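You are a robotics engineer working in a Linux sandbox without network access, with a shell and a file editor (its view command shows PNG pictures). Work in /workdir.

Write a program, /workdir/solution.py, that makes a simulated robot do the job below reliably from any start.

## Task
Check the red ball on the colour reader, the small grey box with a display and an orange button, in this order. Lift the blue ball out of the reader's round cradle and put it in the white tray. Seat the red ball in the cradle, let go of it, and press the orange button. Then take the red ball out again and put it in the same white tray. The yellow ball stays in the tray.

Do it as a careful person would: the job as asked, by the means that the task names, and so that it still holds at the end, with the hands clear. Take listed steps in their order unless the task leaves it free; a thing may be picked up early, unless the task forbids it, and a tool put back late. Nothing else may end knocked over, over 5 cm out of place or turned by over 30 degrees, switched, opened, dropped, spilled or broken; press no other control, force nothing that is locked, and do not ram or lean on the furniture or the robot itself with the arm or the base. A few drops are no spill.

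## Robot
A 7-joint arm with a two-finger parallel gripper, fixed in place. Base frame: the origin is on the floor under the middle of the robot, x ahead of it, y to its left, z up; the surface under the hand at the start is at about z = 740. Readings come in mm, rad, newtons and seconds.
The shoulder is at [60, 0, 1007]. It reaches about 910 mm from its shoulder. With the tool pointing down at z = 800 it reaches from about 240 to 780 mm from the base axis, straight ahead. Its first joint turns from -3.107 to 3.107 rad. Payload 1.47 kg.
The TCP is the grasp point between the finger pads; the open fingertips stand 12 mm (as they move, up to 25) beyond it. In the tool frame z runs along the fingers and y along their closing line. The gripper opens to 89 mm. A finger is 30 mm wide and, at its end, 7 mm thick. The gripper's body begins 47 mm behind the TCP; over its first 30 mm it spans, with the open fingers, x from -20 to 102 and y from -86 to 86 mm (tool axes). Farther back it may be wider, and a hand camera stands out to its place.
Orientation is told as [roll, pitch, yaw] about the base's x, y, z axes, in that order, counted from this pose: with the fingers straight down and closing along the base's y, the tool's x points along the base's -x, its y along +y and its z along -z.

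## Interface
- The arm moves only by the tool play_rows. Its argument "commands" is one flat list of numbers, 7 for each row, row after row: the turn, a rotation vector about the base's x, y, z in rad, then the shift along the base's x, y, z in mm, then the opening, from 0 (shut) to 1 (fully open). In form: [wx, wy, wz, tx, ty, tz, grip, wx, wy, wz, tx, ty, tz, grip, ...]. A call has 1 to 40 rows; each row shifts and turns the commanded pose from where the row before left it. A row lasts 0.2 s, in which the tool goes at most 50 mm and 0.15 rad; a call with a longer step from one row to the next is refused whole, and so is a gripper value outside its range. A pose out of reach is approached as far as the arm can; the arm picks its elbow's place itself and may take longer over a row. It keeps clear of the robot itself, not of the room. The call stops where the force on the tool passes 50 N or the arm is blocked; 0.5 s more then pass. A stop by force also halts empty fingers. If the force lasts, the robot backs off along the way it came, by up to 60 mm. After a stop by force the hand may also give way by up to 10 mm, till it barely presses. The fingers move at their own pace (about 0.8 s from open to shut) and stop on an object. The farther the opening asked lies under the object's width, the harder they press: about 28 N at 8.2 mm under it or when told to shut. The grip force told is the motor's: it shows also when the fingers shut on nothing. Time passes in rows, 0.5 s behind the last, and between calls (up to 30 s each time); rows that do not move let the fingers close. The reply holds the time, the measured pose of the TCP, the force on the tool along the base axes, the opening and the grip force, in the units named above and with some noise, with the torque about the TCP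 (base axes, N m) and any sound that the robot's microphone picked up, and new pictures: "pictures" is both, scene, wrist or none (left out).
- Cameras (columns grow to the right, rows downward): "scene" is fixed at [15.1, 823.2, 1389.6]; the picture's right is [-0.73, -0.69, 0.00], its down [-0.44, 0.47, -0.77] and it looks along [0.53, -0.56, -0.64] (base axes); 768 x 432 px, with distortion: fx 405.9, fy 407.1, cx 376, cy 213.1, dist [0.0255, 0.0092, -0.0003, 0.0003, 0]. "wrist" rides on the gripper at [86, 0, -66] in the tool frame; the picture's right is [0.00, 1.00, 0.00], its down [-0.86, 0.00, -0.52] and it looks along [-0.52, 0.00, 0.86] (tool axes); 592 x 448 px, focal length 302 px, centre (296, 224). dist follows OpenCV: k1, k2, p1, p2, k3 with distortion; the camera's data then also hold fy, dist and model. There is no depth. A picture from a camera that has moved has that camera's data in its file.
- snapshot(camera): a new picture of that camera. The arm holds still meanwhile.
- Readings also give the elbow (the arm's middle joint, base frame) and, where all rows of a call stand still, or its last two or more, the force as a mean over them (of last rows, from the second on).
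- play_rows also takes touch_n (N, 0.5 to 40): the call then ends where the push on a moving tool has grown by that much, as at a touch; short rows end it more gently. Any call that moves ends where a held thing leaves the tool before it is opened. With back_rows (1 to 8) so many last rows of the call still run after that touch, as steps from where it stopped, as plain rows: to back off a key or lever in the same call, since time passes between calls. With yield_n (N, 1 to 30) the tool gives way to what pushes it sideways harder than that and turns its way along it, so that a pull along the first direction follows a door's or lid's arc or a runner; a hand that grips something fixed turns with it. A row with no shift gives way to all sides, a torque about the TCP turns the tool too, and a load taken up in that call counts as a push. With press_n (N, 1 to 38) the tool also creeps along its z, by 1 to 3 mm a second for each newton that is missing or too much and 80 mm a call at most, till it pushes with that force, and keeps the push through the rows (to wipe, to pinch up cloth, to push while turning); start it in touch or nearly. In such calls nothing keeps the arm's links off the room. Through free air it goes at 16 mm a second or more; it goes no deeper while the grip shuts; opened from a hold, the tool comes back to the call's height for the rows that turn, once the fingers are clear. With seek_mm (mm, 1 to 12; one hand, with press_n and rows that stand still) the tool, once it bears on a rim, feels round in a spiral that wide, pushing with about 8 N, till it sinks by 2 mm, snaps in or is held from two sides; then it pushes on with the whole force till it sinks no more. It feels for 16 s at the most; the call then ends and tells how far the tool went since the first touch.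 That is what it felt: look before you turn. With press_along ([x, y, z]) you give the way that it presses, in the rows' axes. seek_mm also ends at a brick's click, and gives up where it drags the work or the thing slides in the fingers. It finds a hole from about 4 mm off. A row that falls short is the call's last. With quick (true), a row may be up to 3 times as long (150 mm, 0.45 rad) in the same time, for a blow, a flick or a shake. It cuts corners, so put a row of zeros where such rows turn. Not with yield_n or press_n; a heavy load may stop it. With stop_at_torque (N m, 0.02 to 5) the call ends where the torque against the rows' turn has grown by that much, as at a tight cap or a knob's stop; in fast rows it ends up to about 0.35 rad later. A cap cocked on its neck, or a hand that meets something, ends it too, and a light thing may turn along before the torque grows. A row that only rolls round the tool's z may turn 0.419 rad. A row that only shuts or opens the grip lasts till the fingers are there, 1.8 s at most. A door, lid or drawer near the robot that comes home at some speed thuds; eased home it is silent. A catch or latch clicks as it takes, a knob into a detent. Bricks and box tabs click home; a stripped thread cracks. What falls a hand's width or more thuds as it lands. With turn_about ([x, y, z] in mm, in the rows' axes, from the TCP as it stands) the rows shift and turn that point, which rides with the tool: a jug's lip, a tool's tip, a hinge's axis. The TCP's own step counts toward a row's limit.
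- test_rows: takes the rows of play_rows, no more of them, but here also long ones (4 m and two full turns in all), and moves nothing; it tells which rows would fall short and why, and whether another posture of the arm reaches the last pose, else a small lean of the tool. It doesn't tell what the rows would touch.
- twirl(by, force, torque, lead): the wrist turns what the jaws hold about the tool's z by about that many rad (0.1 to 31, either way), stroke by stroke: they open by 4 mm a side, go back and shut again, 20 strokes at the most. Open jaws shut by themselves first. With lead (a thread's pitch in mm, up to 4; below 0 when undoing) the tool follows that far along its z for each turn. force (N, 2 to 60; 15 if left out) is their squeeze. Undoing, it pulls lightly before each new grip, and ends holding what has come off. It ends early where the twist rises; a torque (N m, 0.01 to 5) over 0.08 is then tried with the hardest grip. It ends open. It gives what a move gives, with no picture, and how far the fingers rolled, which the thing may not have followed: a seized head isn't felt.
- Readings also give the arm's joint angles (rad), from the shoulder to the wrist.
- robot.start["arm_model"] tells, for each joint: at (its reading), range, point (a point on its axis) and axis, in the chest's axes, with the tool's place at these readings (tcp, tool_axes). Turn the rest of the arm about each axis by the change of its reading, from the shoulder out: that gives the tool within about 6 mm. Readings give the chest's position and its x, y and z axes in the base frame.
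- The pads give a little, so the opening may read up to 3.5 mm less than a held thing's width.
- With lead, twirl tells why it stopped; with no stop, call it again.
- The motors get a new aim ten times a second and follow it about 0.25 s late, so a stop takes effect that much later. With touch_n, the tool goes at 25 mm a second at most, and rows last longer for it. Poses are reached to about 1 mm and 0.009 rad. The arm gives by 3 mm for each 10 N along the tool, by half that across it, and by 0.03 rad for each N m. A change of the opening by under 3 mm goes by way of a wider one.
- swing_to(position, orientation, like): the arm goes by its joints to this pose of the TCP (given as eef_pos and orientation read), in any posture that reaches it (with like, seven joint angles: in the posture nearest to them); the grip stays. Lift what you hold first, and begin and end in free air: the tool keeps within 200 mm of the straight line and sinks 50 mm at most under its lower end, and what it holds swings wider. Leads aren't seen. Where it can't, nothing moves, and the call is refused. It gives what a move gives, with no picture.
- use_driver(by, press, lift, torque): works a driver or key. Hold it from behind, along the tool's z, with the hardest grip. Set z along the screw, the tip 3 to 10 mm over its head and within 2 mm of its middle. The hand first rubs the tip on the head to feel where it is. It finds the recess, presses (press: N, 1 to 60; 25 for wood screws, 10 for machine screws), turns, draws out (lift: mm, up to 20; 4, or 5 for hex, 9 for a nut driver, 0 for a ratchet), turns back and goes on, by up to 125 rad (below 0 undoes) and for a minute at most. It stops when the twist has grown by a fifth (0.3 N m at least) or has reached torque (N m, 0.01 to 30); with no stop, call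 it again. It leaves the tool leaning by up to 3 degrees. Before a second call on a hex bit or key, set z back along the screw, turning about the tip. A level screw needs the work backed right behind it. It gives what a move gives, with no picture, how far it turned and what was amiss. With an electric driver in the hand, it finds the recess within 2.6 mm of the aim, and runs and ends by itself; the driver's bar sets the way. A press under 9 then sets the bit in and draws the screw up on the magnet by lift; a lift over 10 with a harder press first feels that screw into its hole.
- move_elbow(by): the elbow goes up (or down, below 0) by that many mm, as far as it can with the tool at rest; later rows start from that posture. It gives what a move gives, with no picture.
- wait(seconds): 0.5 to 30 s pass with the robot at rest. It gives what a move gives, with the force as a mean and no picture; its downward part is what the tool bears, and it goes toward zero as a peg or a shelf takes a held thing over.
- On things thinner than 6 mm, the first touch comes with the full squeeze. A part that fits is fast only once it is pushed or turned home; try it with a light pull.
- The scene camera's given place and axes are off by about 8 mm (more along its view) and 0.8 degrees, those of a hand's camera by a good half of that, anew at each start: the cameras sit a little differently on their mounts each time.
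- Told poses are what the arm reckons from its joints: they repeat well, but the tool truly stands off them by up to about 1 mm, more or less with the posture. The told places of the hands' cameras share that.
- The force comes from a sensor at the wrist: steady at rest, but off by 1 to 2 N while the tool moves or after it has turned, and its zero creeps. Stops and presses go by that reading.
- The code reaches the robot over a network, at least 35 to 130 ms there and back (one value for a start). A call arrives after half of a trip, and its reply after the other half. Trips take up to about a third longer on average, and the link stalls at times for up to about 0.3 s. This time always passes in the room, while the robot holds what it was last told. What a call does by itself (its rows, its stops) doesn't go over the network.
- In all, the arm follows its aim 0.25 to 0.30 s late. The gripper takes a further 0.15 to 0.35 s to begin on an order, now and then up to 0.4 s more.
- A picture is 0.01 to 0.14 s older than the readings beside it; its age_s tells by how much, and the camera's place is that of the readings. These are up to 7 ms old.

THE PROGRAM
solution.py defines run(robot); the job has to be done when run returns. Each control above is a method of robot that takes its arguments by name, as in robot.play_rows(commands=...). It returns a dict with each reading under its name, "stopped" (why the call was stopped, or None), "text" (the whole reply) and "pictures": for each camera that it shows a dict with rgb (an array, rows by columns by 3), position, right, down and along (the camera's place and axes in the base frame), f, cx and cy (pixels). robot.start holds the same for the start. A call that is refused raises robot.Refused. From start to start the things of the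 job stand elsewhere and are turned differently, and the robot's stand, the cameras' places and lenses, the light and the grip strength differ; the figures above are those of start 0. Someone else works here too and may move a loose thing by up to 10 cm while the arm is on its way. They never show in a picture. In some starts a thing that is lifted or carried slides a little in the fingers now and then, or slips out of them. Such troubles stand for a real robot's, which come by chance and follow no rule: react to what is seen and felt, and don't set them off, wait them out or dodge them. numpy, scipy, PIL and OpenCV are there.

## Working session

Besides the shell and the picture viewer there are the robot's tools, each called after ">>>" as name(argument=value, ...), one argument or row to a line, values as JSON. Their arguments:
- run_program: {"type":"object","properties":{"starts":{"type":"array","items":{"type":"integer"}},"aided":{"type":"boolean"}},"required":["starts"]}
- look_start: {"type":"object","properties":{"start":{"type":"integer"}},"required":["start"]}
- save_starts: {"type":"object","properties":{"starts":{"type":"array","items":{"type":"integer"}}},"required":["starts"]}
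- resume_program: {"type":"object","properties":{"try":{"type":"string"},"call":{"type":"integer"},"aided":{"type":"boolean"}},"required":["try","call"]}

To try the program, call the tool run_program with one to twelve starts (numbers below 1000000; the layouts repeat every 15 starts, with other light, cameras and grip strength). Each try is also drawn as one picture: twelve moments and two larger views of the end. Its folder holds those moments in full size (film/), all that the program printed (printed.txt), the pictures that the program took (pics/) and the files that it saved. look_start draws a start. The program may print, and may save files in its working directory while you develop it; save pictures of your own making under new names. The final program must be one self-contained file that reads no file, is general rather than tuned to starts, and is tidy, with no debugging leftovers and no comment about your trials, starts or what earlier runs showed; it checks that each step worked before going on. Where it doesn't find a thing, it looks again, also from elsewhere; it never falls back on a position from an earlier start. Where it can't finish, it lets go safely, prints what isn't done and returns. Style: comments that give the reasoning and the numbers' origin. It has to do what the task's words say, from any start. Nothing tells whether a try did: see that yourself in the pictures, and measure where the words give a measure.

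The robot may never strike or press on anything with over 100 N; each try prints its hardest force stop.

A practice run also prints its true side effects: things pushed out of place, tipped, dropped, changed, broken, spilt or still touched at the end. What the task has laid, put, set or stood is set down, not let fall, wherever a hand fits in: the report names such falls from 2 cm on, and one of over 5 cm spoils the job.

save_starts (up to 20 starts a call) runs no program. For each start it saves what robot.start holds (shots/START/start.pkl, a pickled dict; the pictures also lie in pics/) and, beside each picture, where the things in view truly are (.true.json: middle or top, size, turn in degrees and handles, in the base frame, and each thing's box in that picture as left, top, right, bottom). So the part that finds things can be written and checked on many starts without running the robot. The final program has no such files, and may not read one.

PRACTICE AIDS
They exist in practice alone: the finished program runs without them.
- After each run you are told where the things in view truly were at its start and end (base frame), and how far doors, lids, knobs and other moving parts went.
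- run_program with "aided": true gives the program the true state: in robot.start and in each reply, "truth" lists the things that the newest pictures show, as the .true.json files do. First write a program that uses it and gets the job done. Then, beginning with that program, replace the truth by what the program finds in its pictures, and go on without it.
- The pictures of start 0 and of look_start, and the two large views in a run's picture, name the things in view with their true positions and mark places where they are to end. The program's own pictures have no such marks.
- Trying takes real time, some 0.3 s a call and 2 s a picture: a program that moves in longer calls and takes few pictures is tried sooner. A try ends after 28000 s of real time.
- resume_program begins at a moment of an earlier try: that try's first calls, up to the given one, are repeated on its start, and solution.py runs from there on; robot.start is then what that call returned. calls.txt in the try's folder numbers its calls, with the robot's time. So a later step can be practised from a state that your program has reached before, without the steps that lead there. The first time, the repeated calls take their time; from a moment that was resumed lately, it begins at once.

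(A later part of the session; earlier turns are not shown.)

```bash
cd /workdir && cmp solution.py final_v1.py && echo same && wc -l solution.py && sed -n 1,400p solution.py
```

```text
same
1071 solution.py
"""Check the red ball on the colour reader.

Order of work: blue ball from the cradle to the tray, red ball into the cradle,
press the button, red ball from the cradle to the tray.

The scene camera gives the first rough places.  The wrist camera is calibrated
on the balls and then measures each thing again just before the hand acts on it,
since loose things may be moved meanwhile.  Every step is checked by sight or
touch and is repeated from a fresh look if it did not work.

Units are mm, rad and newtons, in the base frame unless a comment says otherwise.
"""
from collections import namedtuple
from functools import cached_property

import cv2
import numpy as np
from scipy import ndimage, optimize
from scipy.spatial.transform import Rotation

# The things.  The desk's height is given with the task; the sizes are those of
# the parts, and the heights count from the desk.
DESK = 740.0
BALL_R = 26.0
TRAY_INNER = np.array([99.0, 59.0])    # half sizes of the floor
TRAY_RIM = np.array([103.0, 63.0])     # half sizes of the rim's middle line
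TRAY_OUTER = np.array([105.0, 65.0])
RIM_Z = DESK + 35
RING_R, RING_Z = 25.5, DESK + 32       # middle line of the cradle ring's top
PANEL_Z = DESK + 22                    # top face of the reader
BUTTON_R, BUTTON_Z = 8.5, DESK + 26
# Height of a ball's middle in each place where it can rest; the tray's floor is 4 thick.
ON_DESK, IN_TRAY, IN_CRADLE = DESK + BALL_R, DESK + 4 + BALL_R, PANEL_Z + BALL_R
# The reader's own frame: origin in the cradle, y from the display towards the
# sensor tower.  Boxes are (middle, half sizes).
BUTTON_AT = np.array([32.0, -66.0])
DISPLAY = (np.array([-14.0, -66.0]), np.array([27.5, 10.0]))
READER_BODY = (np.array([0.0, -12.5]), np.array([50.0, 72.5]))
READER_TOWER = (np.array([0.0, 48.5]), np.array([29.0, 11.5]))

# Hue and its tolerance in degrees.  The paints are over 0.55 saturated in any
# light and the desk under 0.35, so the threshold lies between.
HUES = {"red": (0, 11), "orange": (22, 9), "yellow": (48, 15), "blue": (222, 14)}
MIN_SATURATION = 0.47
BALLS = ("blue", "red", "yellow")


class Trouble(Exception):
    """A step did not work; the message says what was seen or felt."""


class Missing(Exception):
    """A thing was not found from any viewpoint, so that trying again is no use."""


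def wrap(angle):
    return (angle + np.pi) % (2 * np.pi) - np.pi


def unit(v):
    return v / np.linalg.norm(v, axis=-1, keepdims=True)


def heading(angle):
    return np.stack([np.cos(angle), np.sin(angle)], axis=-1)


def at_height(xy, z):
    xy = np.asarray(xy, float)[..., :2]
    return np.concatenate([xy, np.full(xy.shape[:-1] + (1,), z)], axis=-1)


def apart(a, b):
    """Distance as seen from above."""
    return np.linalg.norm(np.asarray(a)[..., :2] - np.asarray(b)[..., :2], axis=-1)


def grid(xs, ys):
    return np.stack(np.meshgrid(xs, ys), axis=-1)


def box_distance(points, middle, half):
    """Signed distance from a rectangle, below zero inside it."""
    over = np.abs(points - middle) - half
    return np.linalg.norm(np.maximum(over, 0), axis=-1) + np.minimum(over.max(axis=-1), 0)


class Frame(namedtuple("Frame", "xy yaw")):
    """Place and turn of a thing that stands on the desk."""

    def axes(self):
        return heading(np.array([self.yaw, self.yaw + np.pi / 2]))

    def to_base(self, local):
        return self.xy + np.asarray(local) @ self.axes()

    def to_local(self, points):
        return (np.asarray(points)[..., :2] - self.xy) @ self.axes().T


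def tip_length(gap):
    """How far the fingertips stand beyond the TCP: 25 shut, 23 on a ball, 12 open."""
    return np.interp(gap, [0, 44, 52, 70, 89], [25, 24, 23, 19, 12])


# ---------------------------------------------------------------- seeing

class View:
    """A picture and its camera.  `fix` is the mount's error: a turn and a shift in camera axes."""

    def __init__(self, picture, fix):
        self.picture = picture
        self.rgb = picture["rgb"]
        told = np.array([picture["right"], picture["down"], picture["along"]], float).T
        self.axes = told @ Rotation.from_rotvec(fix[:3]).as_matrix()
        self.origin = np.asarray(picture["position"], float) + told @ fix[3:]
        self.focal = np.array([picture["f"], picture.get("fy", picture["f"])], float)
        self.centre = np.array([picture["cx"], picture["cy"]], float)
        # The tangential terms move a pixel by under 0.3, so only k1, k2 and k3 count.
        self.radial = np.asarray(picture.get("dist", np.zeros(5)), float)[[0, 1, 4]]
        self.unhidden = np.ones(self.rgb.shape[:2], np.uint8)

    def _stretch(self, xy):
        r2 = np.minimum((xy ** 2).sum(axis=-1, keepdims=True), 2.0)
        return 1 + r2 * (self.radial[0] + r2 * (self.radial[1] + r2 * self.radial[2]))

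    def project(self, points):
        local = (points - self.origin) @ self.axes
        xy = local[..., :2] / np.maximum(local[..., 2:], 1e-3)
        return xy * self._stretch(xy) * self.focal + self.centre

    def rays(self, pixels):
        xy = seen = (np.asarray(pixels, float) - self.centre) / self.focal
        for _ in range(6):
            xy = seen / self._stretch(xy)
        return unit(at_height(xy, 1.0)) @ self.axes.T

    def hit(self, rays, z):
        """Where rays meet the level plane at height z."""
        return self.origin + rays * (z - self.origin[2]) / np.minimum(rays[..., 2:], -1e-3)

    def sample(self, image, points):
        """Values of a one-channel image at points in space; NaN outside the picture."""
        pixels = self.project(points)
        return ndimage.map_coordinates(image, [pixels[..., 1], pixels[..., 0]],
                                       order=1, cval=np.nan)

    def hide(self, points):
        """Mark the convex hull of these points as covered by the hand."""
        pixels = np.clip(self.project(points), -5000, 5000).astype(np.int32)
        cv2.fillConvexPoly(self.unhidden, cv2.convexHull(pixels), 0)

    @cached_property
    def smooth(self):
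        """The picture without its grain, from 0 to 1."""
        return cv2.GaussianBlur(self.rgb.astype(np.float32) / 255, (0, 0), 0.8)

    def brightness(self):
        """Log brightness, so that differences don't depend on the light; NaN where hidden."""
        return np.where(self.unhidden, np.log(self.smooth.mean(axis=2) + 0.03), np.nan)

    def blobs(self, colour, min_area):
        """Outlines of the patches of one paint, largest first."""
        hue, saturation, value = cv2.split(cv2.cvtColor(self.smooth, cv2.COLOR_RGB2HSV))
        middle, tolerance = HUES[colour]
        mask = ((np.abs((hue - middle + 180) % 360 - 180) < tolerance)
                & (saturation > MIN_SATURATION) & (value > 0.08)).astype(np.uint8)
        mask = cv2.morphologyEx(mask, cv2.MORPH_OPEN, np.ones((3, 3), np.uint8))
        outlines, _ = cv2.findContours(mask, cv2.RETR_EXTERNAL, cv2.CHAIN_APPROX_NONE)
        outlines = [o[:, 0] for o in outlines if cv2.contourArea(o) >= min_area]
        return sorted(outlines, key=cv2.contourArea, reverse=True)[:8]

    def inside(self, pixels):
        height, width = self.rgb.shape[:2]
        return ((pixels > 1) & (pixels < [width - 2, height - 2])).all(axis=-1)


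def cone_rays(axis, half_angles, count):
    """Rays on cones round an axis, shaped (count, len(half_angles), 3)."""
    side = unit(np.cross(axis, np.eye(3)[np.argmin(np.abs(axis))]))
    outward = heading(np.arange(count) * 2 * np.pi / count) @ [side, np.cross(axis, side)]
    half_angles = np.asarray(half_angles)[:, None]
    return np.cos(half_angles) * axis + np.sin(half_angles) * outward[:, None]


def fit_cone(rays, tolerance):
    """Axis, half angle and inliers of the cone that most rays lie on.

    A ball's outline is an exact cone of rays wherever it is in the picture.  Random
    triples vote, so that the edges of whatever hides part of it are left out.
    """
    a, b, c = rays[np.random.default_rng(0).integers(len(rays), size=(3, 200))]
    axes = unit(np.cross(b - a, c - a) + 1e-12 * a)
    axes *= np.sign((axes * a).sum(axis=1, keepdims=True))
    angles = np.arccos(np.clip((axes * a).sum(axis=1), -1, 1))
    votes = np.abs(np.arccos(np.clip(rays @ axes.T, -1, 1)) - angles) < tolerance
    inliers = votes[:, votes.sum(axis=0).argmax()]
    normal = np.linalg.lstsq(rays[inliers], np.ones(inliers.sum()), rcond=None)[0]
    return unit(normal), np.arccos(min(1 / np.linalg.norm(normal), 1 - 1e-9)), inliers


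def spheres(view, colour):
    """Middles of all ball-like patches of a colour, ranged by their apparent size."""
    pixel = 1 / view.focal[0]
    paint = cv2.cvtColor(np.float32([[[HUES[colour][0], 1, 1]]]), cv2.COLOR_HSV2RGB)[0, 0]
    chroma, grey = view.smooth @ (paint - paint.mean()), view.smooth.mean(axis=2)
    found = []
    for outline in view.blobs(colour, 40):
        if view.inside(outline).sum() < 15:
            continue
        size = np.sqrt(cv2.contourArea(outline) / np.pi) * pixel
        axis, angle, _ = fit_cone(view.rays(outline[view.inside(outline)]), max(1.2 * pixel, 0.04 * size))

        # The patch's outline shifts with the light and the sheen.  The true edge is where,
        # going outward, the colour falls most steeply and the brightness jumps.
        fan = cone_rays(axis, angle + (2.5 * pixel + 0.12 * angle) * np.linspace(-1, 1, 61), 72)
        d_chroma, d_grey = (np.gradient(view.sample(image, view.origin + fan), axis=1) for image in (chroma, grey))
        jump = ndimage.gaussian_filter1d(np.nan_to_num(0.3 * np.abs(d_grey) - d_chroma), 2, axis=1)
        edge = jump.argmax(axis=1)
        sharp = (jump.max(axis=1) > 0.1 * jump.max()) & (edge > 1) & (edge < 59)
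        if sharp.sum() < 24:
            continue
        axis, angle, inliers = fit_cone(fan[sharp, edge[sharp]], max(0.6 * pixel, 0.015 * angle))

        # A third of the outline fixes a circle well enough, if the patch lies within it.
        patch = np.argwhere(cv2.fillPoly(np.zeros_like(view.unhidden), [outline], 1))[:, ::-1]
        if inliers.sum() >= 24 and np.mean(view.rays(patch) @ axis > np.cos(angle + 1.5 * pixel)) > 0.85:
            # The limb is shaded, which puts the steepest fall 0.4 pixel inside it.
            found.append(view.origin + axis * BALL_R / np.sin(angle + 0.4 * pixel))
    return found


def find_ball(view, colour):
    """Middle of the ball of this colour that lies on or just over the desk, or None."""
    for middle in spheres(view, colour):
        # Range by size is good to half a pixel of radius, so its error grows with the square.
        distance = np.linalg.norm(middle - view.origin)
        slack = 12 + distance ** 2 / (BALL_R * view.focal[0])
        if ON_DESK - slack < middle[2] < IN_CRADLE + slack and apart(middle, (0, 0)) < 1100:
            return middle
    return None


def find_held_ball(view, place, axes):
    """Middle, in tool axes, of the ball between the fingers of a tool at this pose.

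    The hand's shadow blackens half of the ball, so its outline is sought instead of its
    colour.  The fingers centre it along their closing line, which leaves two unknowns.
    """
    offsets = np.insert(grid(np.arange(-18, 18.1), np.arange(-12, 28.1)).reshape(-1, 2), 1, 0, axis=1)
    middles = (place + offsets @ axes.T)[:, None]
    sight = middles - view.origin
    up = unit(np.cross(sight, axes[:, 1]))
    spokes = heading(np.arange(40) * 2 * np.pi / 40)
    outward = spokes[:, :1] * up + spokes[:, 1:] * unit(np.cross(up, sight))
    radius = BALL_R / np.sqrt(1 - BALL_R ** 2 / (sight ** 2).sum(axis=2, keepdims=True))
    inner, outer = ([view.sample(channel, middles + (radius + d) * outward) for channel in cv2.split(view.smooth)]
                    for d in (-1.5, 0.5))  # 1 mm to either side of the visible edge
    step = np.linalg.norm(np.subtract(inner, outer), axis=0)
    return offsets[np.nan_to_num(np.tanh(step / 0.5)).sum(axis=1).argmax()]


def on_level(view, middle, z):
    """Slide a sighting along its ray to a known height, which beats ranging by size."""
    return view.hit(unit(middle - view.origin), z)


def find_button(view):
    """Middle of the orange disc of the button's size on a dark panel, or None."""
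    value = view.smooth.max(axis=2)
    for outline in view.blobs("orange", 6):
        # Half a pixel is added all round, as the outline runs through its pixels' middles.
        widened = outline + 0.5 * unit(outline - outline.mean(axis=0) + 1e-6)
        edge = view.hit(view.rays(widened), BUTTON_Z - 1)[:, :2].astype(np.float32)
        sides = cv2.minAreaRect(edge)[1]
        if not view.inside(outline).all() or min(sides) < 1.4 * BUTTON_R or max(sides) > 3 * BUTTON_R:
            continue
        moments = cv2.moments(edge)
        middle = at_height(np.array([moments["m10"], moments["m01"]]) / moments["m00"], BUTTON_Z - 1)
        around = middle + at_height(1.7 * BUTTON_R * heading(np.arange(0, 6.2, 0.4)), 0)
        if np.mean(view.sample(value, around) < 0.7 * view.sample(value, middle[None])) > 0.6:
            return middle
    return None


def find_ring(view, candidates):
    """The candidate place at which the empty cradle shows as a light ring on dark, or None."""
    brightness = view.brightness()
    spokes = heading(np.arange(48) * 2 * np.pi / 48)
    inner, top, outer = (view.sample(brightness, at_height(candidates[:, None] + r * spokes, RING_Z))
                         for r in (RING_R - 4, RING_R, RING_R + 4))
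    score = np.nan_to_num(np.tanh(np.minimum(top - inner, top - outer) / 0.5)).mean(axis=1)
    # A ring half hidden by the tower scores about 0.4, anything else under 0.1.
    return candidates[score.argmax()] if score.max() > 0.2 else None


def reader_frame(cradle, button):
    """The reader's pose, anchored on the button since a ball has 3 mm of play in the cradle."""
    to_button = button[:2] - cradle[:2]
    yaw = np.arctan2(to_button[1], to_button[0]) - np.arctan2(BUTTON_AT[1], BUTTON_AT[0])
    return Frame(Frame(button[:2], yaw).to_base(-BUTTON_AT), wrap(yaw))


def lettering(word):
    """Dark-on-light pattern of what the display can show, at 2 pixels to the mm."""
    if word == "busy":  # three squares of 8 mm
        ink = np.pad(np.tile(np.repeat([1, 0, 1, 0, 1], 16), (16, 1)), ((5, 6), (0, 0)))
    else:               # letters 13.5 mm high and 2 mm apart
        letters = []
        for letter in word:
            canvas = cv2.putText(np.zeros((120, 120), np.uint8), letter, (15, 100),
                                 cv2.FONT_HERSHEY_SIMPLEX, 3, 1, 14)
            x, y, w, h = cv2.boundingRect(canvas)
            width = {"O": 26, "F": 19}.get(letter, 23)
            letters += [cv2.resize(canvas[y:y + h, x:x + w], (width, 27)), np.zeros((27, 4))]
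        ink = np.hstack(letters[:-1])
    return cv2.GaussianBlur(-np.pad(ink, 3).astype(np.float32), (0, 0), 1.2)


def read_display(view, reader):
    """What the display shows: "OFF", "busy", "RED", or None if it can't be read."""
    middle, (x, y) = DISPLAY[0], DISPLAY[1] + 4
    points = reader.to_base(middle + grid(np.arange(-x, x, 0.5), np.arange(y, -y, -0.5)))
    patch = np.nan_to_num(view.sample(view.brightness(), at_height(points, PANEL_Z))).astype(np.float32)
    patch = -cv2.morphologyEx(patch, cv2.MORPH_BLACKHAT, np.ones((1, 25), np.uint8))  # evens out glare
    scores = {word: cv2.matchTemplate(patch, lettering(word), cv2.TM_CCOEFF_NORMED).max()
              for word in ("OFF", "busy", "RED")}
    word = max(scores, key=scores.get)
    return word if scores[word] > 0.58 else None  # the right word scores 0.7 to 0.9, a wrong one under 0.45


def rim_samples(spacing):
    """Points on the rim's four straight sides and their outward normals, in the tray's frame."""
    points, normals = [], []
    for normal in np.array([[1, 0], [-1, 0], [0, 1], [0, -1]]):
        along = np.abs(normal[::-1])
        half = TRAY_RIM @ along - 12  # the corners are rounded
        for s in np.linspace(-half, half, int(2 * half / spacing) + 1):
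            points.append(normal * TRAY_RIM + s * along)
            normals.append(normal)
    return np.array(points), np.array(normals)


def rim_evidence(view, brightness, places, yaw, spacing):
    """For trays at these places, how rim-like each rim sample looks, from -1 to 1; NaN if unseen.

    The rim is a light line with the shaded wall on one side and the desk on the other.
    The lesser step counts most; the greater one still tells where glare whitens the desk.
    """
    points, normals = rim_samples(spacing)
    turned = Frame(np.zeros(2), yaw).to_base
    inner, top, outer = (view.sample(brightness, at_height(places[:, None] + turned(points + d * normals), RIM_Z))
                         for d in (-4, 0, 4))
    lesser, greater = top - np.maximum(inner, outer), top - np.minimum(inner, outer)
    return 0.6 * np.tanh(np.maximum(lesser, -0.03) / 0.08) + 0.4 * np.tanh(np.maximum(greater, 0) / 0.2)


def best_rim(view, brightness, candidates, spacing):
    """The most rim-like of some (places, yaw) candidates; unseen parts count as nearly nothing."""
    scored = []
    for places, yaw in candidates:
        evidence = rim_evidence(view, brightness, places, yaw, spacing)
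        score = np.nan_to_num(evidence, nan=0.1).mean(axis=1)
        scored.append((score.max(), Frame(places[score.argmax()], yaw)))
    return max(scored, key=lambda entry: entry[0])[1]


def confirm_tray(view, tray, sides_needed):
    """The tray's exact pose if it stands within 5 mm of the given one, else None."""
    brightness = view.brightness()
    places = tray.xy + grid(np.arange(-5, 5.1), np.arange(-5, 5.1)).reshape(-1, 2)
    turns = np.arange(-0.05, 0.051, 0.01)
    tray = best_rim(view, brightness, [(places, tray.yaw + turn) for turn in turns], 5)

    # A side shows if 25 mm of it are in view.  Real sides score 0.4 to 1, bare desk under 0.2.
    evidence = rim_evidence(view, brightness, tray.xy[None], tray.yaw, 5)[0]
    normals, seen = rim_samples(5)[1], ~np.isnan(evidence)
    sides = []
    for normal in np.unique(normals, axis=0):
        part = evidence[seen & (normals == normal).all(axis=1)]
        if len(part) >= 5 and part.mean() > 0.3:
            sides.append(normal)
    cornered = len(sides) >= sides_needed and np.abs(sides).any(axis=0).all()
    return tray if cornered and evidence[seen].mean() > 0.45 else None


def find_tray(view, ball):
    """Pose of the tray round a ball that lies in it, or None."""
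    x, y = TRAY_INNER - BALL_R + 6  # every pose that keeps the ball within the walls
    offsets = grid(np.arange(-x, x + 1, 3), np.arange(-y, y + 1, 3)).reshape(-1, 2)
    candidates = [(Frame(ball[:2], yaw).to_base(offsets), yaw) for yaw in np.arange(0, np.pi, 0.04)]
    # Two sides would not tell the tray's length from its width.
    return confirm_tray(view, best_rim(view, view.brightness(), candidates, 14), sides_needed=3)


Sighting = namedtuple("Sighting", "camera picture thing height local")


def calibrate(sightings):
    """Mount errors of both cameras from sightings of things of known height.
```

>>> run_program(
  starts=[1000,1001,1002,1003,1004,1005,1006,1007,1008,1009,1010,1011],
)

```text
start 1000: the program ran to its end; ended at 114 s after 63 calls; force stops 0; side effects: none; picture: runs/018_start1000/film.png
truly, at the start (base frame, mm): blue ball middle [552.0, 297.0, 788.0], turned -45.0 degrees; balls tray top [320.0, 429.0, 743.0], turned 132.0 degrees; red ball middle [699.0, 178.0, 766.0], turned -45.0 degrees; colour reader cradle top [552.0, 297.0, 762.0], turned -45.0 degrees; read button middle [528.0, 228.0, 764.0], slid to -0.0 (shut 0.0, open 2.0)
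truly, at the end (base frame, mm): blue ball middle [323.0, 441.0, 770.0], turned -77.0 degrees; balls tray top [320.0, 429.0, 743.0], turned 132.0 degrees; red ball middle [360.0, 384.0, 770.0], turned 79.0 degrees; colour reader cradle top [552.0, 297.0, 762.0], turned -45.0 degrees; read button middle [528.0, 228.0, 764.0], slid to -0.0 (shut 0.0, open 2.0); yellow ball middle [263.0, 467.0, 770.0], turned 132.0 degrees; balls tray middle [320.0, 429.0, 757.0], turned 132.0 degrees; colour reader middle [543.0, 288.0, 777.0], turned -45.0 degrees; link lead second plug middle [280.0, 795.0, 744.0], turned -152.0 degrees
truly, parts that move: read button slides from 0 (shut) to 2 (open) mm: -0 at the start, -0 to 1.5 on the way, -0 at the end; spare mouse second button slides from 0 (shut) to 1 (open) mm: -0 at the start, -0 to -0 on the way, -0 at the end; spare mouse wheel turns from 0 (shut) to 360 (open) degrees: -0 at the start, -0 to -0 on the way, -0 at the end; spare mouse main button slides from 0 (shut) to 1 (open) mm: -0 at the start, -0 to -0 on the way, -0 at the end; main keyboard escape key slides from 0 (shut) to 4 (open) mm: -0 at the start, -0 to -0 on the way, -0 at the end; main keyboard grave key slides from 0 (shut) to 4 (open) mm: -0 at the start, -0 to -0 on the way, -0 at the end; spare monitor screen turns from 0 (shut) to 14 (open) degrees: -0 at the start, -0 to -0 on the way, -0 at the end; spare monitor volume knob turns from 0 (shut) to 240 (open) degrees: 0 at the start, 0 to 0 on the way, 0 at the end
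The reader shows RED.
Done: the red ball was checked and lies in the tray with the blue and the yellow one.

start 1001: the program ran to its end; ended at 109 s after 63 calls; force stops 0; side effects: none; picture: runs/018_start1001/film.png
truly, at the start (base frame, mm): blue ball middle [622.0, 297.0, 788.0], turned -45.0 degrees; balls tray top [511.0, 533.0, 743.0], turned -46.0 degrees; red ball middle [769.0, 178.0, 766.0], turned -45.0 degrees; colour reader cradle top [622.0, 297.0, 762.0], turned -45.0 degrees; read button middle [598.0, 228.0, 764.0], slid to -0.0 (shut 0.0, open 2.0); main keyboard first control key middle [747.0, 13.0, 757.0], slid to -0.0 (shut 0.0, open 4.0); colour reader middle [613.0, 288.0, 777.0], turned -45.0 degrees; main keyboard first shift key middle [764.0, 25.0, 757.0], slid to -0.0 (shut 0.0, open 4.0); main keyboard first system key middle [768.0, 1.0, 757.0], slid to -0.0 (shut 0.0, open 4.0); main keyboard caps lock key middle [769.0, 44.0, 757.0], slid to -0.0 (shut 0.0, open 4.0); main keyboard tab key middle [777.0, 61.0, 757.0], slid to -0.0 (shut 0.0, open 4.0); main keyboard grave key middle [782.0, 80.0, 757.0], slid to -0.0 (shut 0.0, open 4.0); main keyboard first alt key middle [788.0, -10.0, 757.0], slid to -0.0 (shut 0.0, open 4.0); main keyboard letter z key middle [791.0, 10.0, 757.0], slid to -0.0 (shut 0.0, open 4.0); main keyboard letter a key middle [792.0, 31.0, 757.0], slid to -0.0 (shut 0.0, open 4.0)
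truly, at the end (base frame, mm): blue ball middle [506.0, 518.0, 770.0], turned -69.0 degrees; balls tray top [511.0, 533.0, 743.0], turned -46.0 degrees; red ball middle [470.0, 576.0, 770.0], turned -68.0 degrees; colour reader cradle top [623.0, 298.0, 762.0], turned -45.0 degrees; read button middle [599.0, 228.0, 764.0], slid to -0.0 (shut 0.0, open 2.0); yellow ball middle [570.0, 498.0, 770.0], turned -46.0 degrees; balls tray middle [511.0, 533.0, 757.0], turned -46.0 degrees; colour reader middle [614.0, 289.0, 777.0], turned -45.0 degrees; spare keyboard caps lock key middle [752.0, 718.0, 829.0], slid to -0.0 (shut 0.0, open 4.0); spare keyboard tab key middle [755.0, 724.0, 847.0], slid to -0.0 (shut 0.0, open 4.0); spare keyboard letter q key middle [770.0, 705.0, 847.0], slid to -0.0 (shut 0.0, open 4.0); spare keyboard letter a key middle [767.0, 697.0, 829.0], slid to -0.0 (shut 0.0, open 4.0); spare keyboard first shift key middle [749.0, 710.0, 811.0], slid to -0.0 (shut 0.0, open 4.0); spare keyboard letter w key middle [781.0, 690.0, 847.0], slid to -0.0 (shut 0.0, open 4.0); spare keyboard letter s key middle [779.0, 682.0, 829.0], slid to -0.0 (shut 0.0, open 4.0); spare keyboard letter z key middle [768.0, 685.0, 811.0], slid to -0.0 (shut 0.0, open 4.0)
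truly, parts that move: read button slides from 0 (shut) to 2 (open) mm: -0 at the start, -0 to 1.6 on the way, -0 at the end; main keyboard first control key slides from 0 (shut) to 4 (open) mm: -0 at the start, -0 to -0 on the way, -0 at the end; main keyboard first shift key slides from 0 (shut) to 4 (open) mm: -0 at the start, -0 to -0 on the way, -0 at the end; main keyboard first system key slides from 0 (shut) to 4 (open) mm: -0 at the start, -0 to -0 on the way, -0 at the end; main keyboard caps lock key slides from 0 (shut) to 4 (open) mm: -0 at the start, -0 to -0 on the way, -0 at the end; main keyboard tab key slides from 0 (shut) to 4 (open) mm: -0 at the start, -0 to -0 on the way, -0 at the end; main keyboard grave key slides from 0 (shut) to 4 (open) mm: -0 at the start, -0 to -0 on the way, -0 at the end; main keyboard first alt key slides from 0 (shut) to 4 (open) mm: -0 at the start, -0 to -0 on the way, -0 at the end
The reader shows RED.
Done: the red ball was checked and lies in the tray with the blue and the yellow one.

start 1002: the program ran to its end; ended at 108 s after 59 calls; force stops 0; side effects: none; picture: runs/018_start1002/film.png
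truly, at the start (base frame, mm): blue ball middle [587.0, 262.0, 788.0], turned -45.0 degrees; balls tray top [285.0, 540.0, 743.0], turned -165.0 degrees; red ball middle [734.0, 143.0, 766.0], turned -45.0 degrees; colour reader cradle top [587.0, 262.0, 762.0], turned -45.0 degrees; read button middle [563.0, 193.0, 764.0], slid to -0.0 (shut 0.0, open 2.0); main keyboard first control key middle [711.0, -23.0, 757.0], slid to -0.0 (shut 0.0, open 4.0); colour reader middle [578.0, 253.0, 777.0], turned -45.0 degrees; main keyboard first shift key middle [729.0, -11.0, 757.0], slid to -0.0 (shut 0.0, open 4.0); main keyboard caps lock key middle [734.0, 8.0, 757.0], slid to -0.0 (shut 0.0, open 4.0); main keyboard first system key middle [732.0, -34.0, 757.0], slid to -0.0 (shut 0.0, open 4.0); main keyboard tab key middle [741.0, 26.0, 757.0], slid to -0.0 (shut 0.0, open 4.0); main keyboard grave key middle [746.0, 45.0, 757.0], slid to -0.0 (shut 0.0, open 4.0); main keyboard letter a key middle [757.0, -4.0, 757.0], slid to -0.0 (shut 0.0, open 4.0); main keyboard letter z key middle [756.0, -26.0, 757.0], slid to -0.0 (shut 0.0, open 4.0); main keyboard first alt key middle [753.0, -46.0, 757.0], slid to -0.0 (shut 0.0, open 4.0); main keyboard letter q key middle [762.0, 15.0, 757.0], slid to -0.0 (shut 0.0, open 4.0)
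truly, at the end (base frame, mm): blue ball middle [279.0, 543.0, 770.0], turned -26.0 degrees; balls tray top [286.0, 541.0, 743.0], turned -165.0 degrees; red ball middle [342.0, 555.0, 770.0], turned -7.0 degrees; yellow ball middle [226.0, 506.0, 770.0], turned -165.0 degrees; balls tray middle [286.0, 541.0, 757.0], turned -165.0 degrees; link lead second plug middle [315.0, 759.0, 744.0], turned -152.0 degrees
truly, parts that move: read button slides from 0 (shut) to 2 (open) mm: -0 at the start, -0 to 1.5 on the way, -0 at the end; main keyboard first control key slides from 0 (shut) to 4 (open) mm: -0 at the start, -0 to -0 on the way, -0 at the end; main keyboard first shift key slides from 0 (shut) to 4 (open) mm: -0 at the start, -0 to -0 on the way, -0 at the end; main keyboard caps lock key slides from 0 (shut) to 4 (open) mm: -0 at the start, -0 to -0 on the way, -0 at the end; main keyboard first system key slides from 0 (shut) to 4 (open) mm: -0 at the start, -0 to -0 on the way, -0 at the end; main keyboard tab key slides from 0 (shut) to 4 (open) mm: -0 at the start, -0 to -0 on the way, -0 at the end; main keyboard grave key slides from 0 (shut) to 4 (open) mm: -0 at the start, -0 to -0 on the way, -0 at the end; main keyboard letter a key slides from 0 (shut) to 4 (open) mm: -0 at the start, -0 to -0 on the way, -0 at the end
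The reader shows RED.
Done: the red ball was checked and lies in the tray with the blue and the yellow one.

start 1003: the program ran to its end; ended at 104 s after 60 calls; force stops 0; side effects: none; picture: runs/018_start1003/film.png
truly, at the start (base frame, mm): blue ball middle [516.0, 262.0, 788.0], turned -45.0 degrees; balls tray top [369.0, 464.0, 743.0], turned -124.0 degrees; red ball middle [663.0, 143.0, 766.0], turned -45.0 degrees; colour reader cradle top [516.0, 262.0, 762.0], turned -45.0 degrees; read button middle [492.0, 193.0, 764.0], slid to -0.0 (shut 0.0, open 2.0); main keyboard first control key middle [641.0, -23.0, 757.0], slid to -0.0 (shut 0.0, open 4.0); main keyboard first shift key middle [658.0, -11.0, 757.0], slid to -0.0 (shut 0.0, open 4.0); main keyboard caps lock key middle [663.0, 8.0, 757.0], slid to -0.0 (shut 0.0, open 4.0); main keyboard tab key middle [670.0, 26.0, 757.0], slid to -0.0 (shut 0.0, open 4.0); main keyboard grave key middle [676.0, 45.0, 757.0], slid to -0.0 (shut 0.0, open 4.0); main keyboard first system key middle [662.0, -34.0, 757.0], slid to -0.0 (shut 0.0, open 4.0); colour reader middle [507.0, 253.0, 777.0], turned -45.0 degrees; main keyboard escape key middle [688.0, 68.0, 757.0], slid to -0.0 (shut 0.0, open 4.0); main keyboard letter a key middle [686.0, -4.0, 757.0], slid to -0.0 (shut 0.0, open 4.0); main keyboard digit one key middle [692.0, 36.0, 757.0], slid to -0.0 (shut 0.0, open 4.0); main keyboard letter q key middle [691.0, 15.0, 757.0], slid to -0.0 (shut 0.0, open 4.0)
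truly, at the end (base frame, mm): blue ball middle [361.0, 462.0, 770.0], turned 16.0 degrees; balls tray top [369.0, 464.0, 743.0], turned -124.0 degrees; red ball middle [402.0, 512.0, 770.0], turned -74.0 degrees; colour reader cradle top [516.0, 262.0, 762.0], turned -45.0 degrees; read button middle [492.0, 193.0, 764.0], slid to -0.0 (shut 0.0, open 2.0); yellow ball middle [347.0, 399.0, 770.0], turned -124.0 degrees; balls tray middle [369.0, 464.0, 757.0], turned -124.0 degrees; colour reader middle [507.0, 253.0, 777.0], turned -45.0 degrees; spare mouse middle [699.0, 443.0, 758.0], turned -129.0 degrees; spare keyboard letter a key middle [661.0, 662.0, 829.0], slid to -0.0 (shut 0.0, open 4.0); spare keyboard first shift key middle [643.0, 675.0, 811.0], slid to -0.0 (shut 0.0, open 4.0); spare keyboard caps lock key middle [645.0, 682.0, 829.0], slid to -0.0 (shut 0.0, open 4.0); spare keyboard letter z key middle [662.0, 650.0, 811.0], slid to -0.0 (shut 0.0, open 4.0); spare keyboard letter q key middle [664.0, 669.0, 847.0], slid to -0.0 (shut 0.0, open 4.0); spare keyboard first system key middle [647.0, 659.0, 794.0], slid to -0.0 (shut 0.0, open 4.0); spare keyboard letter s key middle [673.0, 646.0, 829.0], slid to -0.0 (shut 0.0, open 4.0)
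truly, parts that move: read button slides from 0 (shut) to 2 (open) mm: -0 at the start, -0 to 1.5 on the way, -0 at the end; main keyboard first control key slides from 0 (shut) to 4 (open) mm: -0 at the start, -0 to -0 on the way, -0 at the end; main keyboard first shift key slides from 0 (shut) to 4 (open) mm: -0 at the start, -0 to -0 on the way, -0 at the end; main keyboard caps lock key slides from 0 (shut) to 4 (open) mm: -0 at the start, -0 to -0 on the way, -0 at the end; main keyboard tab key slides from 0 (shut) to 4 (open) mm: -0 at the start, -0 to -0 on the way, -0 at the end; main keyboard grave key slides from 0 (shut) to 4 (open) mm: -0 at the start, -0 to -0 on the way, -0 at the end; main keyboard first system key slides from 0 (shut) to 4 (open) mm: -0 at the start, -0 to -0 on the way, -0 at the end; main keyboard escape key slides from 0 (shut) to 4 (open) mm: -0 at the start, -0 to -0 on the way, -0 at the end
The reader shows RED.
Done: the red ball was checked and lies in the tray with the blue and the yellow one.

start 1004: the program ran to its end; ended at 107 s after 59 calls; force stops 0; side effects: none; picture: runs/018_start1004/film.png
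truly, at the start (base frame, mm): blue ball middle [622.0, 297.0, 788.0], turned -45.0 degrees; balls tray top [384.0, 490.0, 743.0], turned -139.0 degrees; red ball middle [769.0, 178.0, 766.0], turned -45.0 degrees; colour reader cradle top [622.0, 297.0, 762.0], turned -45.0 degrees; read button middle [598.0, 228.0, 764.0], slid to -0.0 (shut 0.0, open 2.0); yellow ball middle [346.0, 433.0, 770.0], turned -139.0 degrees; balls tray middle [384.0, 490.0, 757.0], turned -139.0 degrees; colour reader middle [613.0, 288.0, 777.0], turned -45.0 degrees
truly, at the end (base frame, mm): blue ball middle [374.0, 491.0, 770.0], turned -2.0 degrees; balls tray top [384.0, 490.0, 743.0], turned -139.0 degrees; red ball middle [430.0, 528.0, 770.0], turned -70.0 degrees; yellow ball middle [346.0, 433.0, 770.0], turned -139.0 degrees; balls tray middle [384.0, 490.0, 757.0], turned -139.0 degrees; colour reader middle [614.0, 289.0, 777.0], turned -45.0 degrees
truly, parts that move: read button slides from 0 (shut) to 2 (open) mm: -0 at the start, -0 to 1.5 on the way, -0 at the end; spare mouse second button slides from 0 (shut) to 1 (open) mm: -0 at the start, -0 to -0 on the way, -0 at the end; main keyboard escape key slides from 0 (shut) to 4 (open) mm: -0 at the start, -0 to -0 on the way, -0 at the end; spare mouse wheel turns from 0 (shut) to 360 (open) degrees: -0 at the start, -0 to -0 on the way, -0 at the end; main keyboard grave key slides from 0 (shut) to 4 (open) mm: -0 at the start, -0 to -0 on the way, -0 at the end; spare mouse main button slides from 0 (shut) to 1 (open) mm: -0 at the start, -0 to -0 on the way, -0 at the end; main keyboard tab key slides from 0 (shut) to 4 (open) mm: -0 at the start, -0 to -0 on the way, -0 at the end; main keyboard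 digit one key slides from 0 (shut) to 4 (open) mm: -0 at the start, -0 to -0 on the way, -0 at the end
The reader shows RED.
Done: the red ball was checked and lies in the tray with the blue and the yellow one.

start 1005: the program ran to its end; ended at 106 s after 59 calls; force stops 0; side effects: none; picture: runs/018_start1005/film.png
truly, at the start (base frame, mm): blue ball middle [551.0, 297.0, 788.0], turned -45.0 degrees; balls tray top [416.0, 586.0, 743.0], turned -80.0 degrees; red ball middle [699.0, 178.0, 766.0], turned -45.0 degrees; colour reader cradle top [551.0, 297.0, 762.0], turned -45.0 degrees; read button middle [527.0, 228.0, 764.0], slid to -0.0 (shut 0.0, open 2.0); colour reader middle [543.0, 288.0, 777.0], turned -45.0 degrees; main keyboard first control key middle [676.0, 13.0, 757.0], slid to -0.0 (shut 0.0, open 4.0); main keyboard first shift key middle [694.0, 25.0, 757.0], slid to -0.0 (shut 0.0, open 4.0); main keyboard caps lock key middle [699.0, 44.0, 757.0], slid to -0.0 (shut 0.0, open 4.0); main keyboard tab key middle [706.0, 61.0, 757.0], slid to -0.0 (shut 0.0, open 4.0); main keyboard grave key middle [711.0, 80.0, 757.0], slid to -0.0 (shut 0.0, open 4.0)
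truly, at the end (base frame, mm): blue ball middle [402.0, 577.0, 770.0], turned -103.0 degrees; balls tray top [416.0, 586.0, 743.0], turned -80.0 degrees; red ball middle [405.0, 644.0, 770.0], turned 56.0 degrees; read button middle [528.0, 228.0, 764.0], slid to -0.0 (shut 0.0, open 2.0); yellow ball middle [445.0, 524.0, 770.0], turned -80.0 degrees; balls tray middle [416.0, 586.0, 757.0], turned -80.0 degrees; spare keyboard tab key middle [685.0, 724.0, 847.0], slid to -0.0 (shut 0.0, open 4.0); spare keyboard grave key middle [687.0, 731.0, 865.0], slid to -0.0 (shut 0.0, open 4.0); spare keyboard caps lock key middle [681.0, 718.0, 829.0], slid to -0.0 (shut 0.0, open 4.0); spare keyboard first shift key middle [679.0, 710.0, 811.0], slid to -0.0 (shut 0.0, open 4.0); spare keyboard digit one key middle [698.0, 716.0, 865.0], slid to -0.0 (shut 0.0, open 4.0); spare keyboard first control key middle [668.0, 714.0, 794.0], slid to -0.0 (shut 0.0, open 4.0); spare keyboard escape key middle [694.0, 737.0, 890.0], slid to -0.0 (shut 0.0, open 4.0); spare keyboard letter q key middle [699.0, 705.0, 847.0], slid to -0.0 (shut 0.0, open 4.0); spare keyboard letter a key middle [697.0, 697.0, 829.0], slid to -0.0 (shut 0.0, open 4.0); spare keyboard digit two key middle [710.0, 701.0, 865.0], slid to -0.0 (shut 0.0, open 4.0)
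truly, parts that move: read button slides from 0 (shut) to 2 (open) mm: -0 at the start, -0 to 1.5 on the way, -0 at the end; main keyboard first control key slides from 0 (shut) to 4 (open) mm: -0 at the start, -0 to -0 on the way, -0 at the end; main keyboard first shift key slides from 0 (shut) to 4 (open) mm: -0 at the start, -0 to -0 on the way, -0 at the end; main keyboard caps lock key slides from 0 (shut) to 4 (open) mm: -0 at the start, -0 to -0 on the way, -0 at the end; main keyboard tab key slides from 0 (shut) to 4 (open) mm: -0 at the start, -0 to -0 on the way, -0 at the end; main keyboard grave key slides from 0 (shut) to 4 (open) mm: -0 at the start, -0 to -0 on the way, -0 at the end; spare mouse second button slides from 0 (shut) to 1 (open) mm: -0 at the start, -0 to -0 on the way, -0 at the end; spare mouse main button slides from 0 (shut) to 1 (open) mm: -0 at the start, -0 to -0 on the way, -0 at the end
The reader shows RED.
Done: the red ball was checked and lies in the tray with the blue and the yellow one.

start 1006: the program ran to its end; ended at 100 s after 59 calls; force stops 0; side effects: none; picture: runs/018_start1006/film.png
truly, at the start (base frame, mm): blue ball middle [587.0, 332.0, 788.0], turned -45.0 degrees; balls tray top [514.0, 534.0, 743.0], turned -111.0 degrees; red ball middle [734.0, 213.0, 766.0], turned -45.0 degrees; colour reader cradle top [587.0, 332.0, 762.0], turned -45.0 degrees; read button middle [563.0, 263.0, 764.0], slid to -0.0 (shut 0.0, open 2.0); colour reader middle [578.0, 324.0, 777.0], turned -45.0 degrees; yellow ball middle [508.0, 466.0, 770.0], turned -111.0 degrees
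truly, at the end (base frame, mm): blue ball middle [511.0, 530.0, 770.0], turned -34.0 degrees; balls tray top [514.0, 534.0, 743.0], turned -111.0 degrees; red ball middle [535.0, 590.0, 770.0], turned 48.0 degrees; colour reader cradle top [587.0, 333.0, 762.0], turned -45.0 degrees; read button middle [563.0, 263.0, 764.0], slid to -0.0 (shut 0.0, open 2.0); yellow ball middle [508.0, 466.0, 770.0], turned -111.0 degrees; balls tray middle [514.0, 534.0, 757.0], turned -111.0 degrees; colour reader middle [578.0, 324.0, 777.0], turned -45.0 degrees; spare mouse middle [770.0, 513.0, 758.0], turned -129.0 degrees; spare mouse second button middle [782.0, 485.0, 764.0], slid to -0.0 (shut 0.0, open 1.0); spare keyboard letter x key middle [744.0, 705.0, 811.0], slid to -0.0 (shut 0.0, open 4.0); spare keyboard letter c key middle [756.0, 690.0, 811.0], slid to -0.0 (shut 0.0, open 4.0); spare keyboard letter z key middle [733.0, 720.0, 811.0], slid to -0.0 (shut 0.0, open 4.0); spare keyboard letter v key middle [767.0, 675.0, 811.0], slid to -0.0 (shut 0.0, open 4.0); spare keyboard first alt key middle [732.0, 711.0, 794.0], slid to -0.0 (shut 0.0, open 4.0); spare keyboard first shift key middle [714.0, 745.0, 811.0], slid to -0.0 (shut 0.0, open 4.0)
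truly, parts that move: read button slides from 0 (shut) to 2 (open) mm: -0 at the start, -0 to 1.6 on the way, -0 at the end; spare mouse second button slides from 0 (shut) to 1 (open) mm: -0 at the start, -0 to -0 on the way, -0 at the end; spare mouse wheel turns from 0 (shut) to 360 (open) degrees: -0 at the start, -0 to -0 on the way, -0 at the end; spare mouse main button slides from 0 (shut) to 1 (open) mm: -0 at the start, -0 to -0 on the way, -0 at the end; main keyboard escape key slides from 0 (shut) to 4 (open) mm: -0 at the start, -0 to -0 on the way, -0 at the end; main keyboard grave key slides from 0 (shut) to 4 (open) mm: -0 at the start, -0 to -0 on the way, -0 at the end; spare monitor screen turns from 0 (shut) to 14 (open) degrees: -0 at the start, -0 to -0 on the way, -0 at the end; main keyboard tab key slides from 0 (shut) to 4 (open) mm: -0 at the start, -0 to -0 on the way, -0 at the end
The reader shows RED.
Done: the red ball was checked and lies in the tray with the blue and the yellow one.

start 1007: the program ran to its end; ended at 112 s after 63 calls; force stops 0; side effects: none; picture: runs/018_start1007/film.png
truly, at the start (base frame, mm): blue ball middle [516.0, 262.0, 788.0], turned -45.0 degrees; balls tray top [415.0, 526.0, 743.0], turned -41.0 degrees; red ball middle [663.0, 143.0, 766.0], turned -45.0 degrees; colour reader cradle top [516.0, 262.0, 762.0], turned -45.0 degrees; read button middle [492.0, 193.0, 764.0], slid to -0.0 (shut 0.0, open 2.0); main keyboard first control key middle [641.0, -23.0, 757.0], slid to -0.0 (shut 0.0, open 4.0); main keyboard first shift key middle [658.0, -11.0, 757.0], slid to -0.0 (shut 0.0, open 4.0); main keyboard caps lock key middle [663.0, 8.0, 757.0], slid to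 -0.0 (shut 0.0, open 4.0); main keyboard first system key middle [662.0, -34.0, 757.0], slid to -0.0 (shut 0.0, open 4.0); main keyboard tab key middle [670.0, 26.0, 757.0], slid to -0.0 (shut 0.0, open 4.0); main keyboard grave key middle [676.0, 45.0, 757.0], slid to -0.0 (shut 0.0, open 4.0); main keyboard letter a key middle [686.0, -4.0, 757.0], slid to -0.0 (shut 0.0, open 4.0); main keyboard letter z key middle [685.0, -26.0, 757.0], slid to -0.0 (shut 0.0, open 4.0); main keyboard first alt key middle [682.0, -46.0, 757.0], slid to -0.0 (shut 0.0, open 4.0); colour reader middle [507.0, 253.0, 777.0], turned -45.0 degrees; main keyboard letter q key middle [691.0, 15.0, 757.0], slid to -0.0 (shut 0.0, open 4.0)
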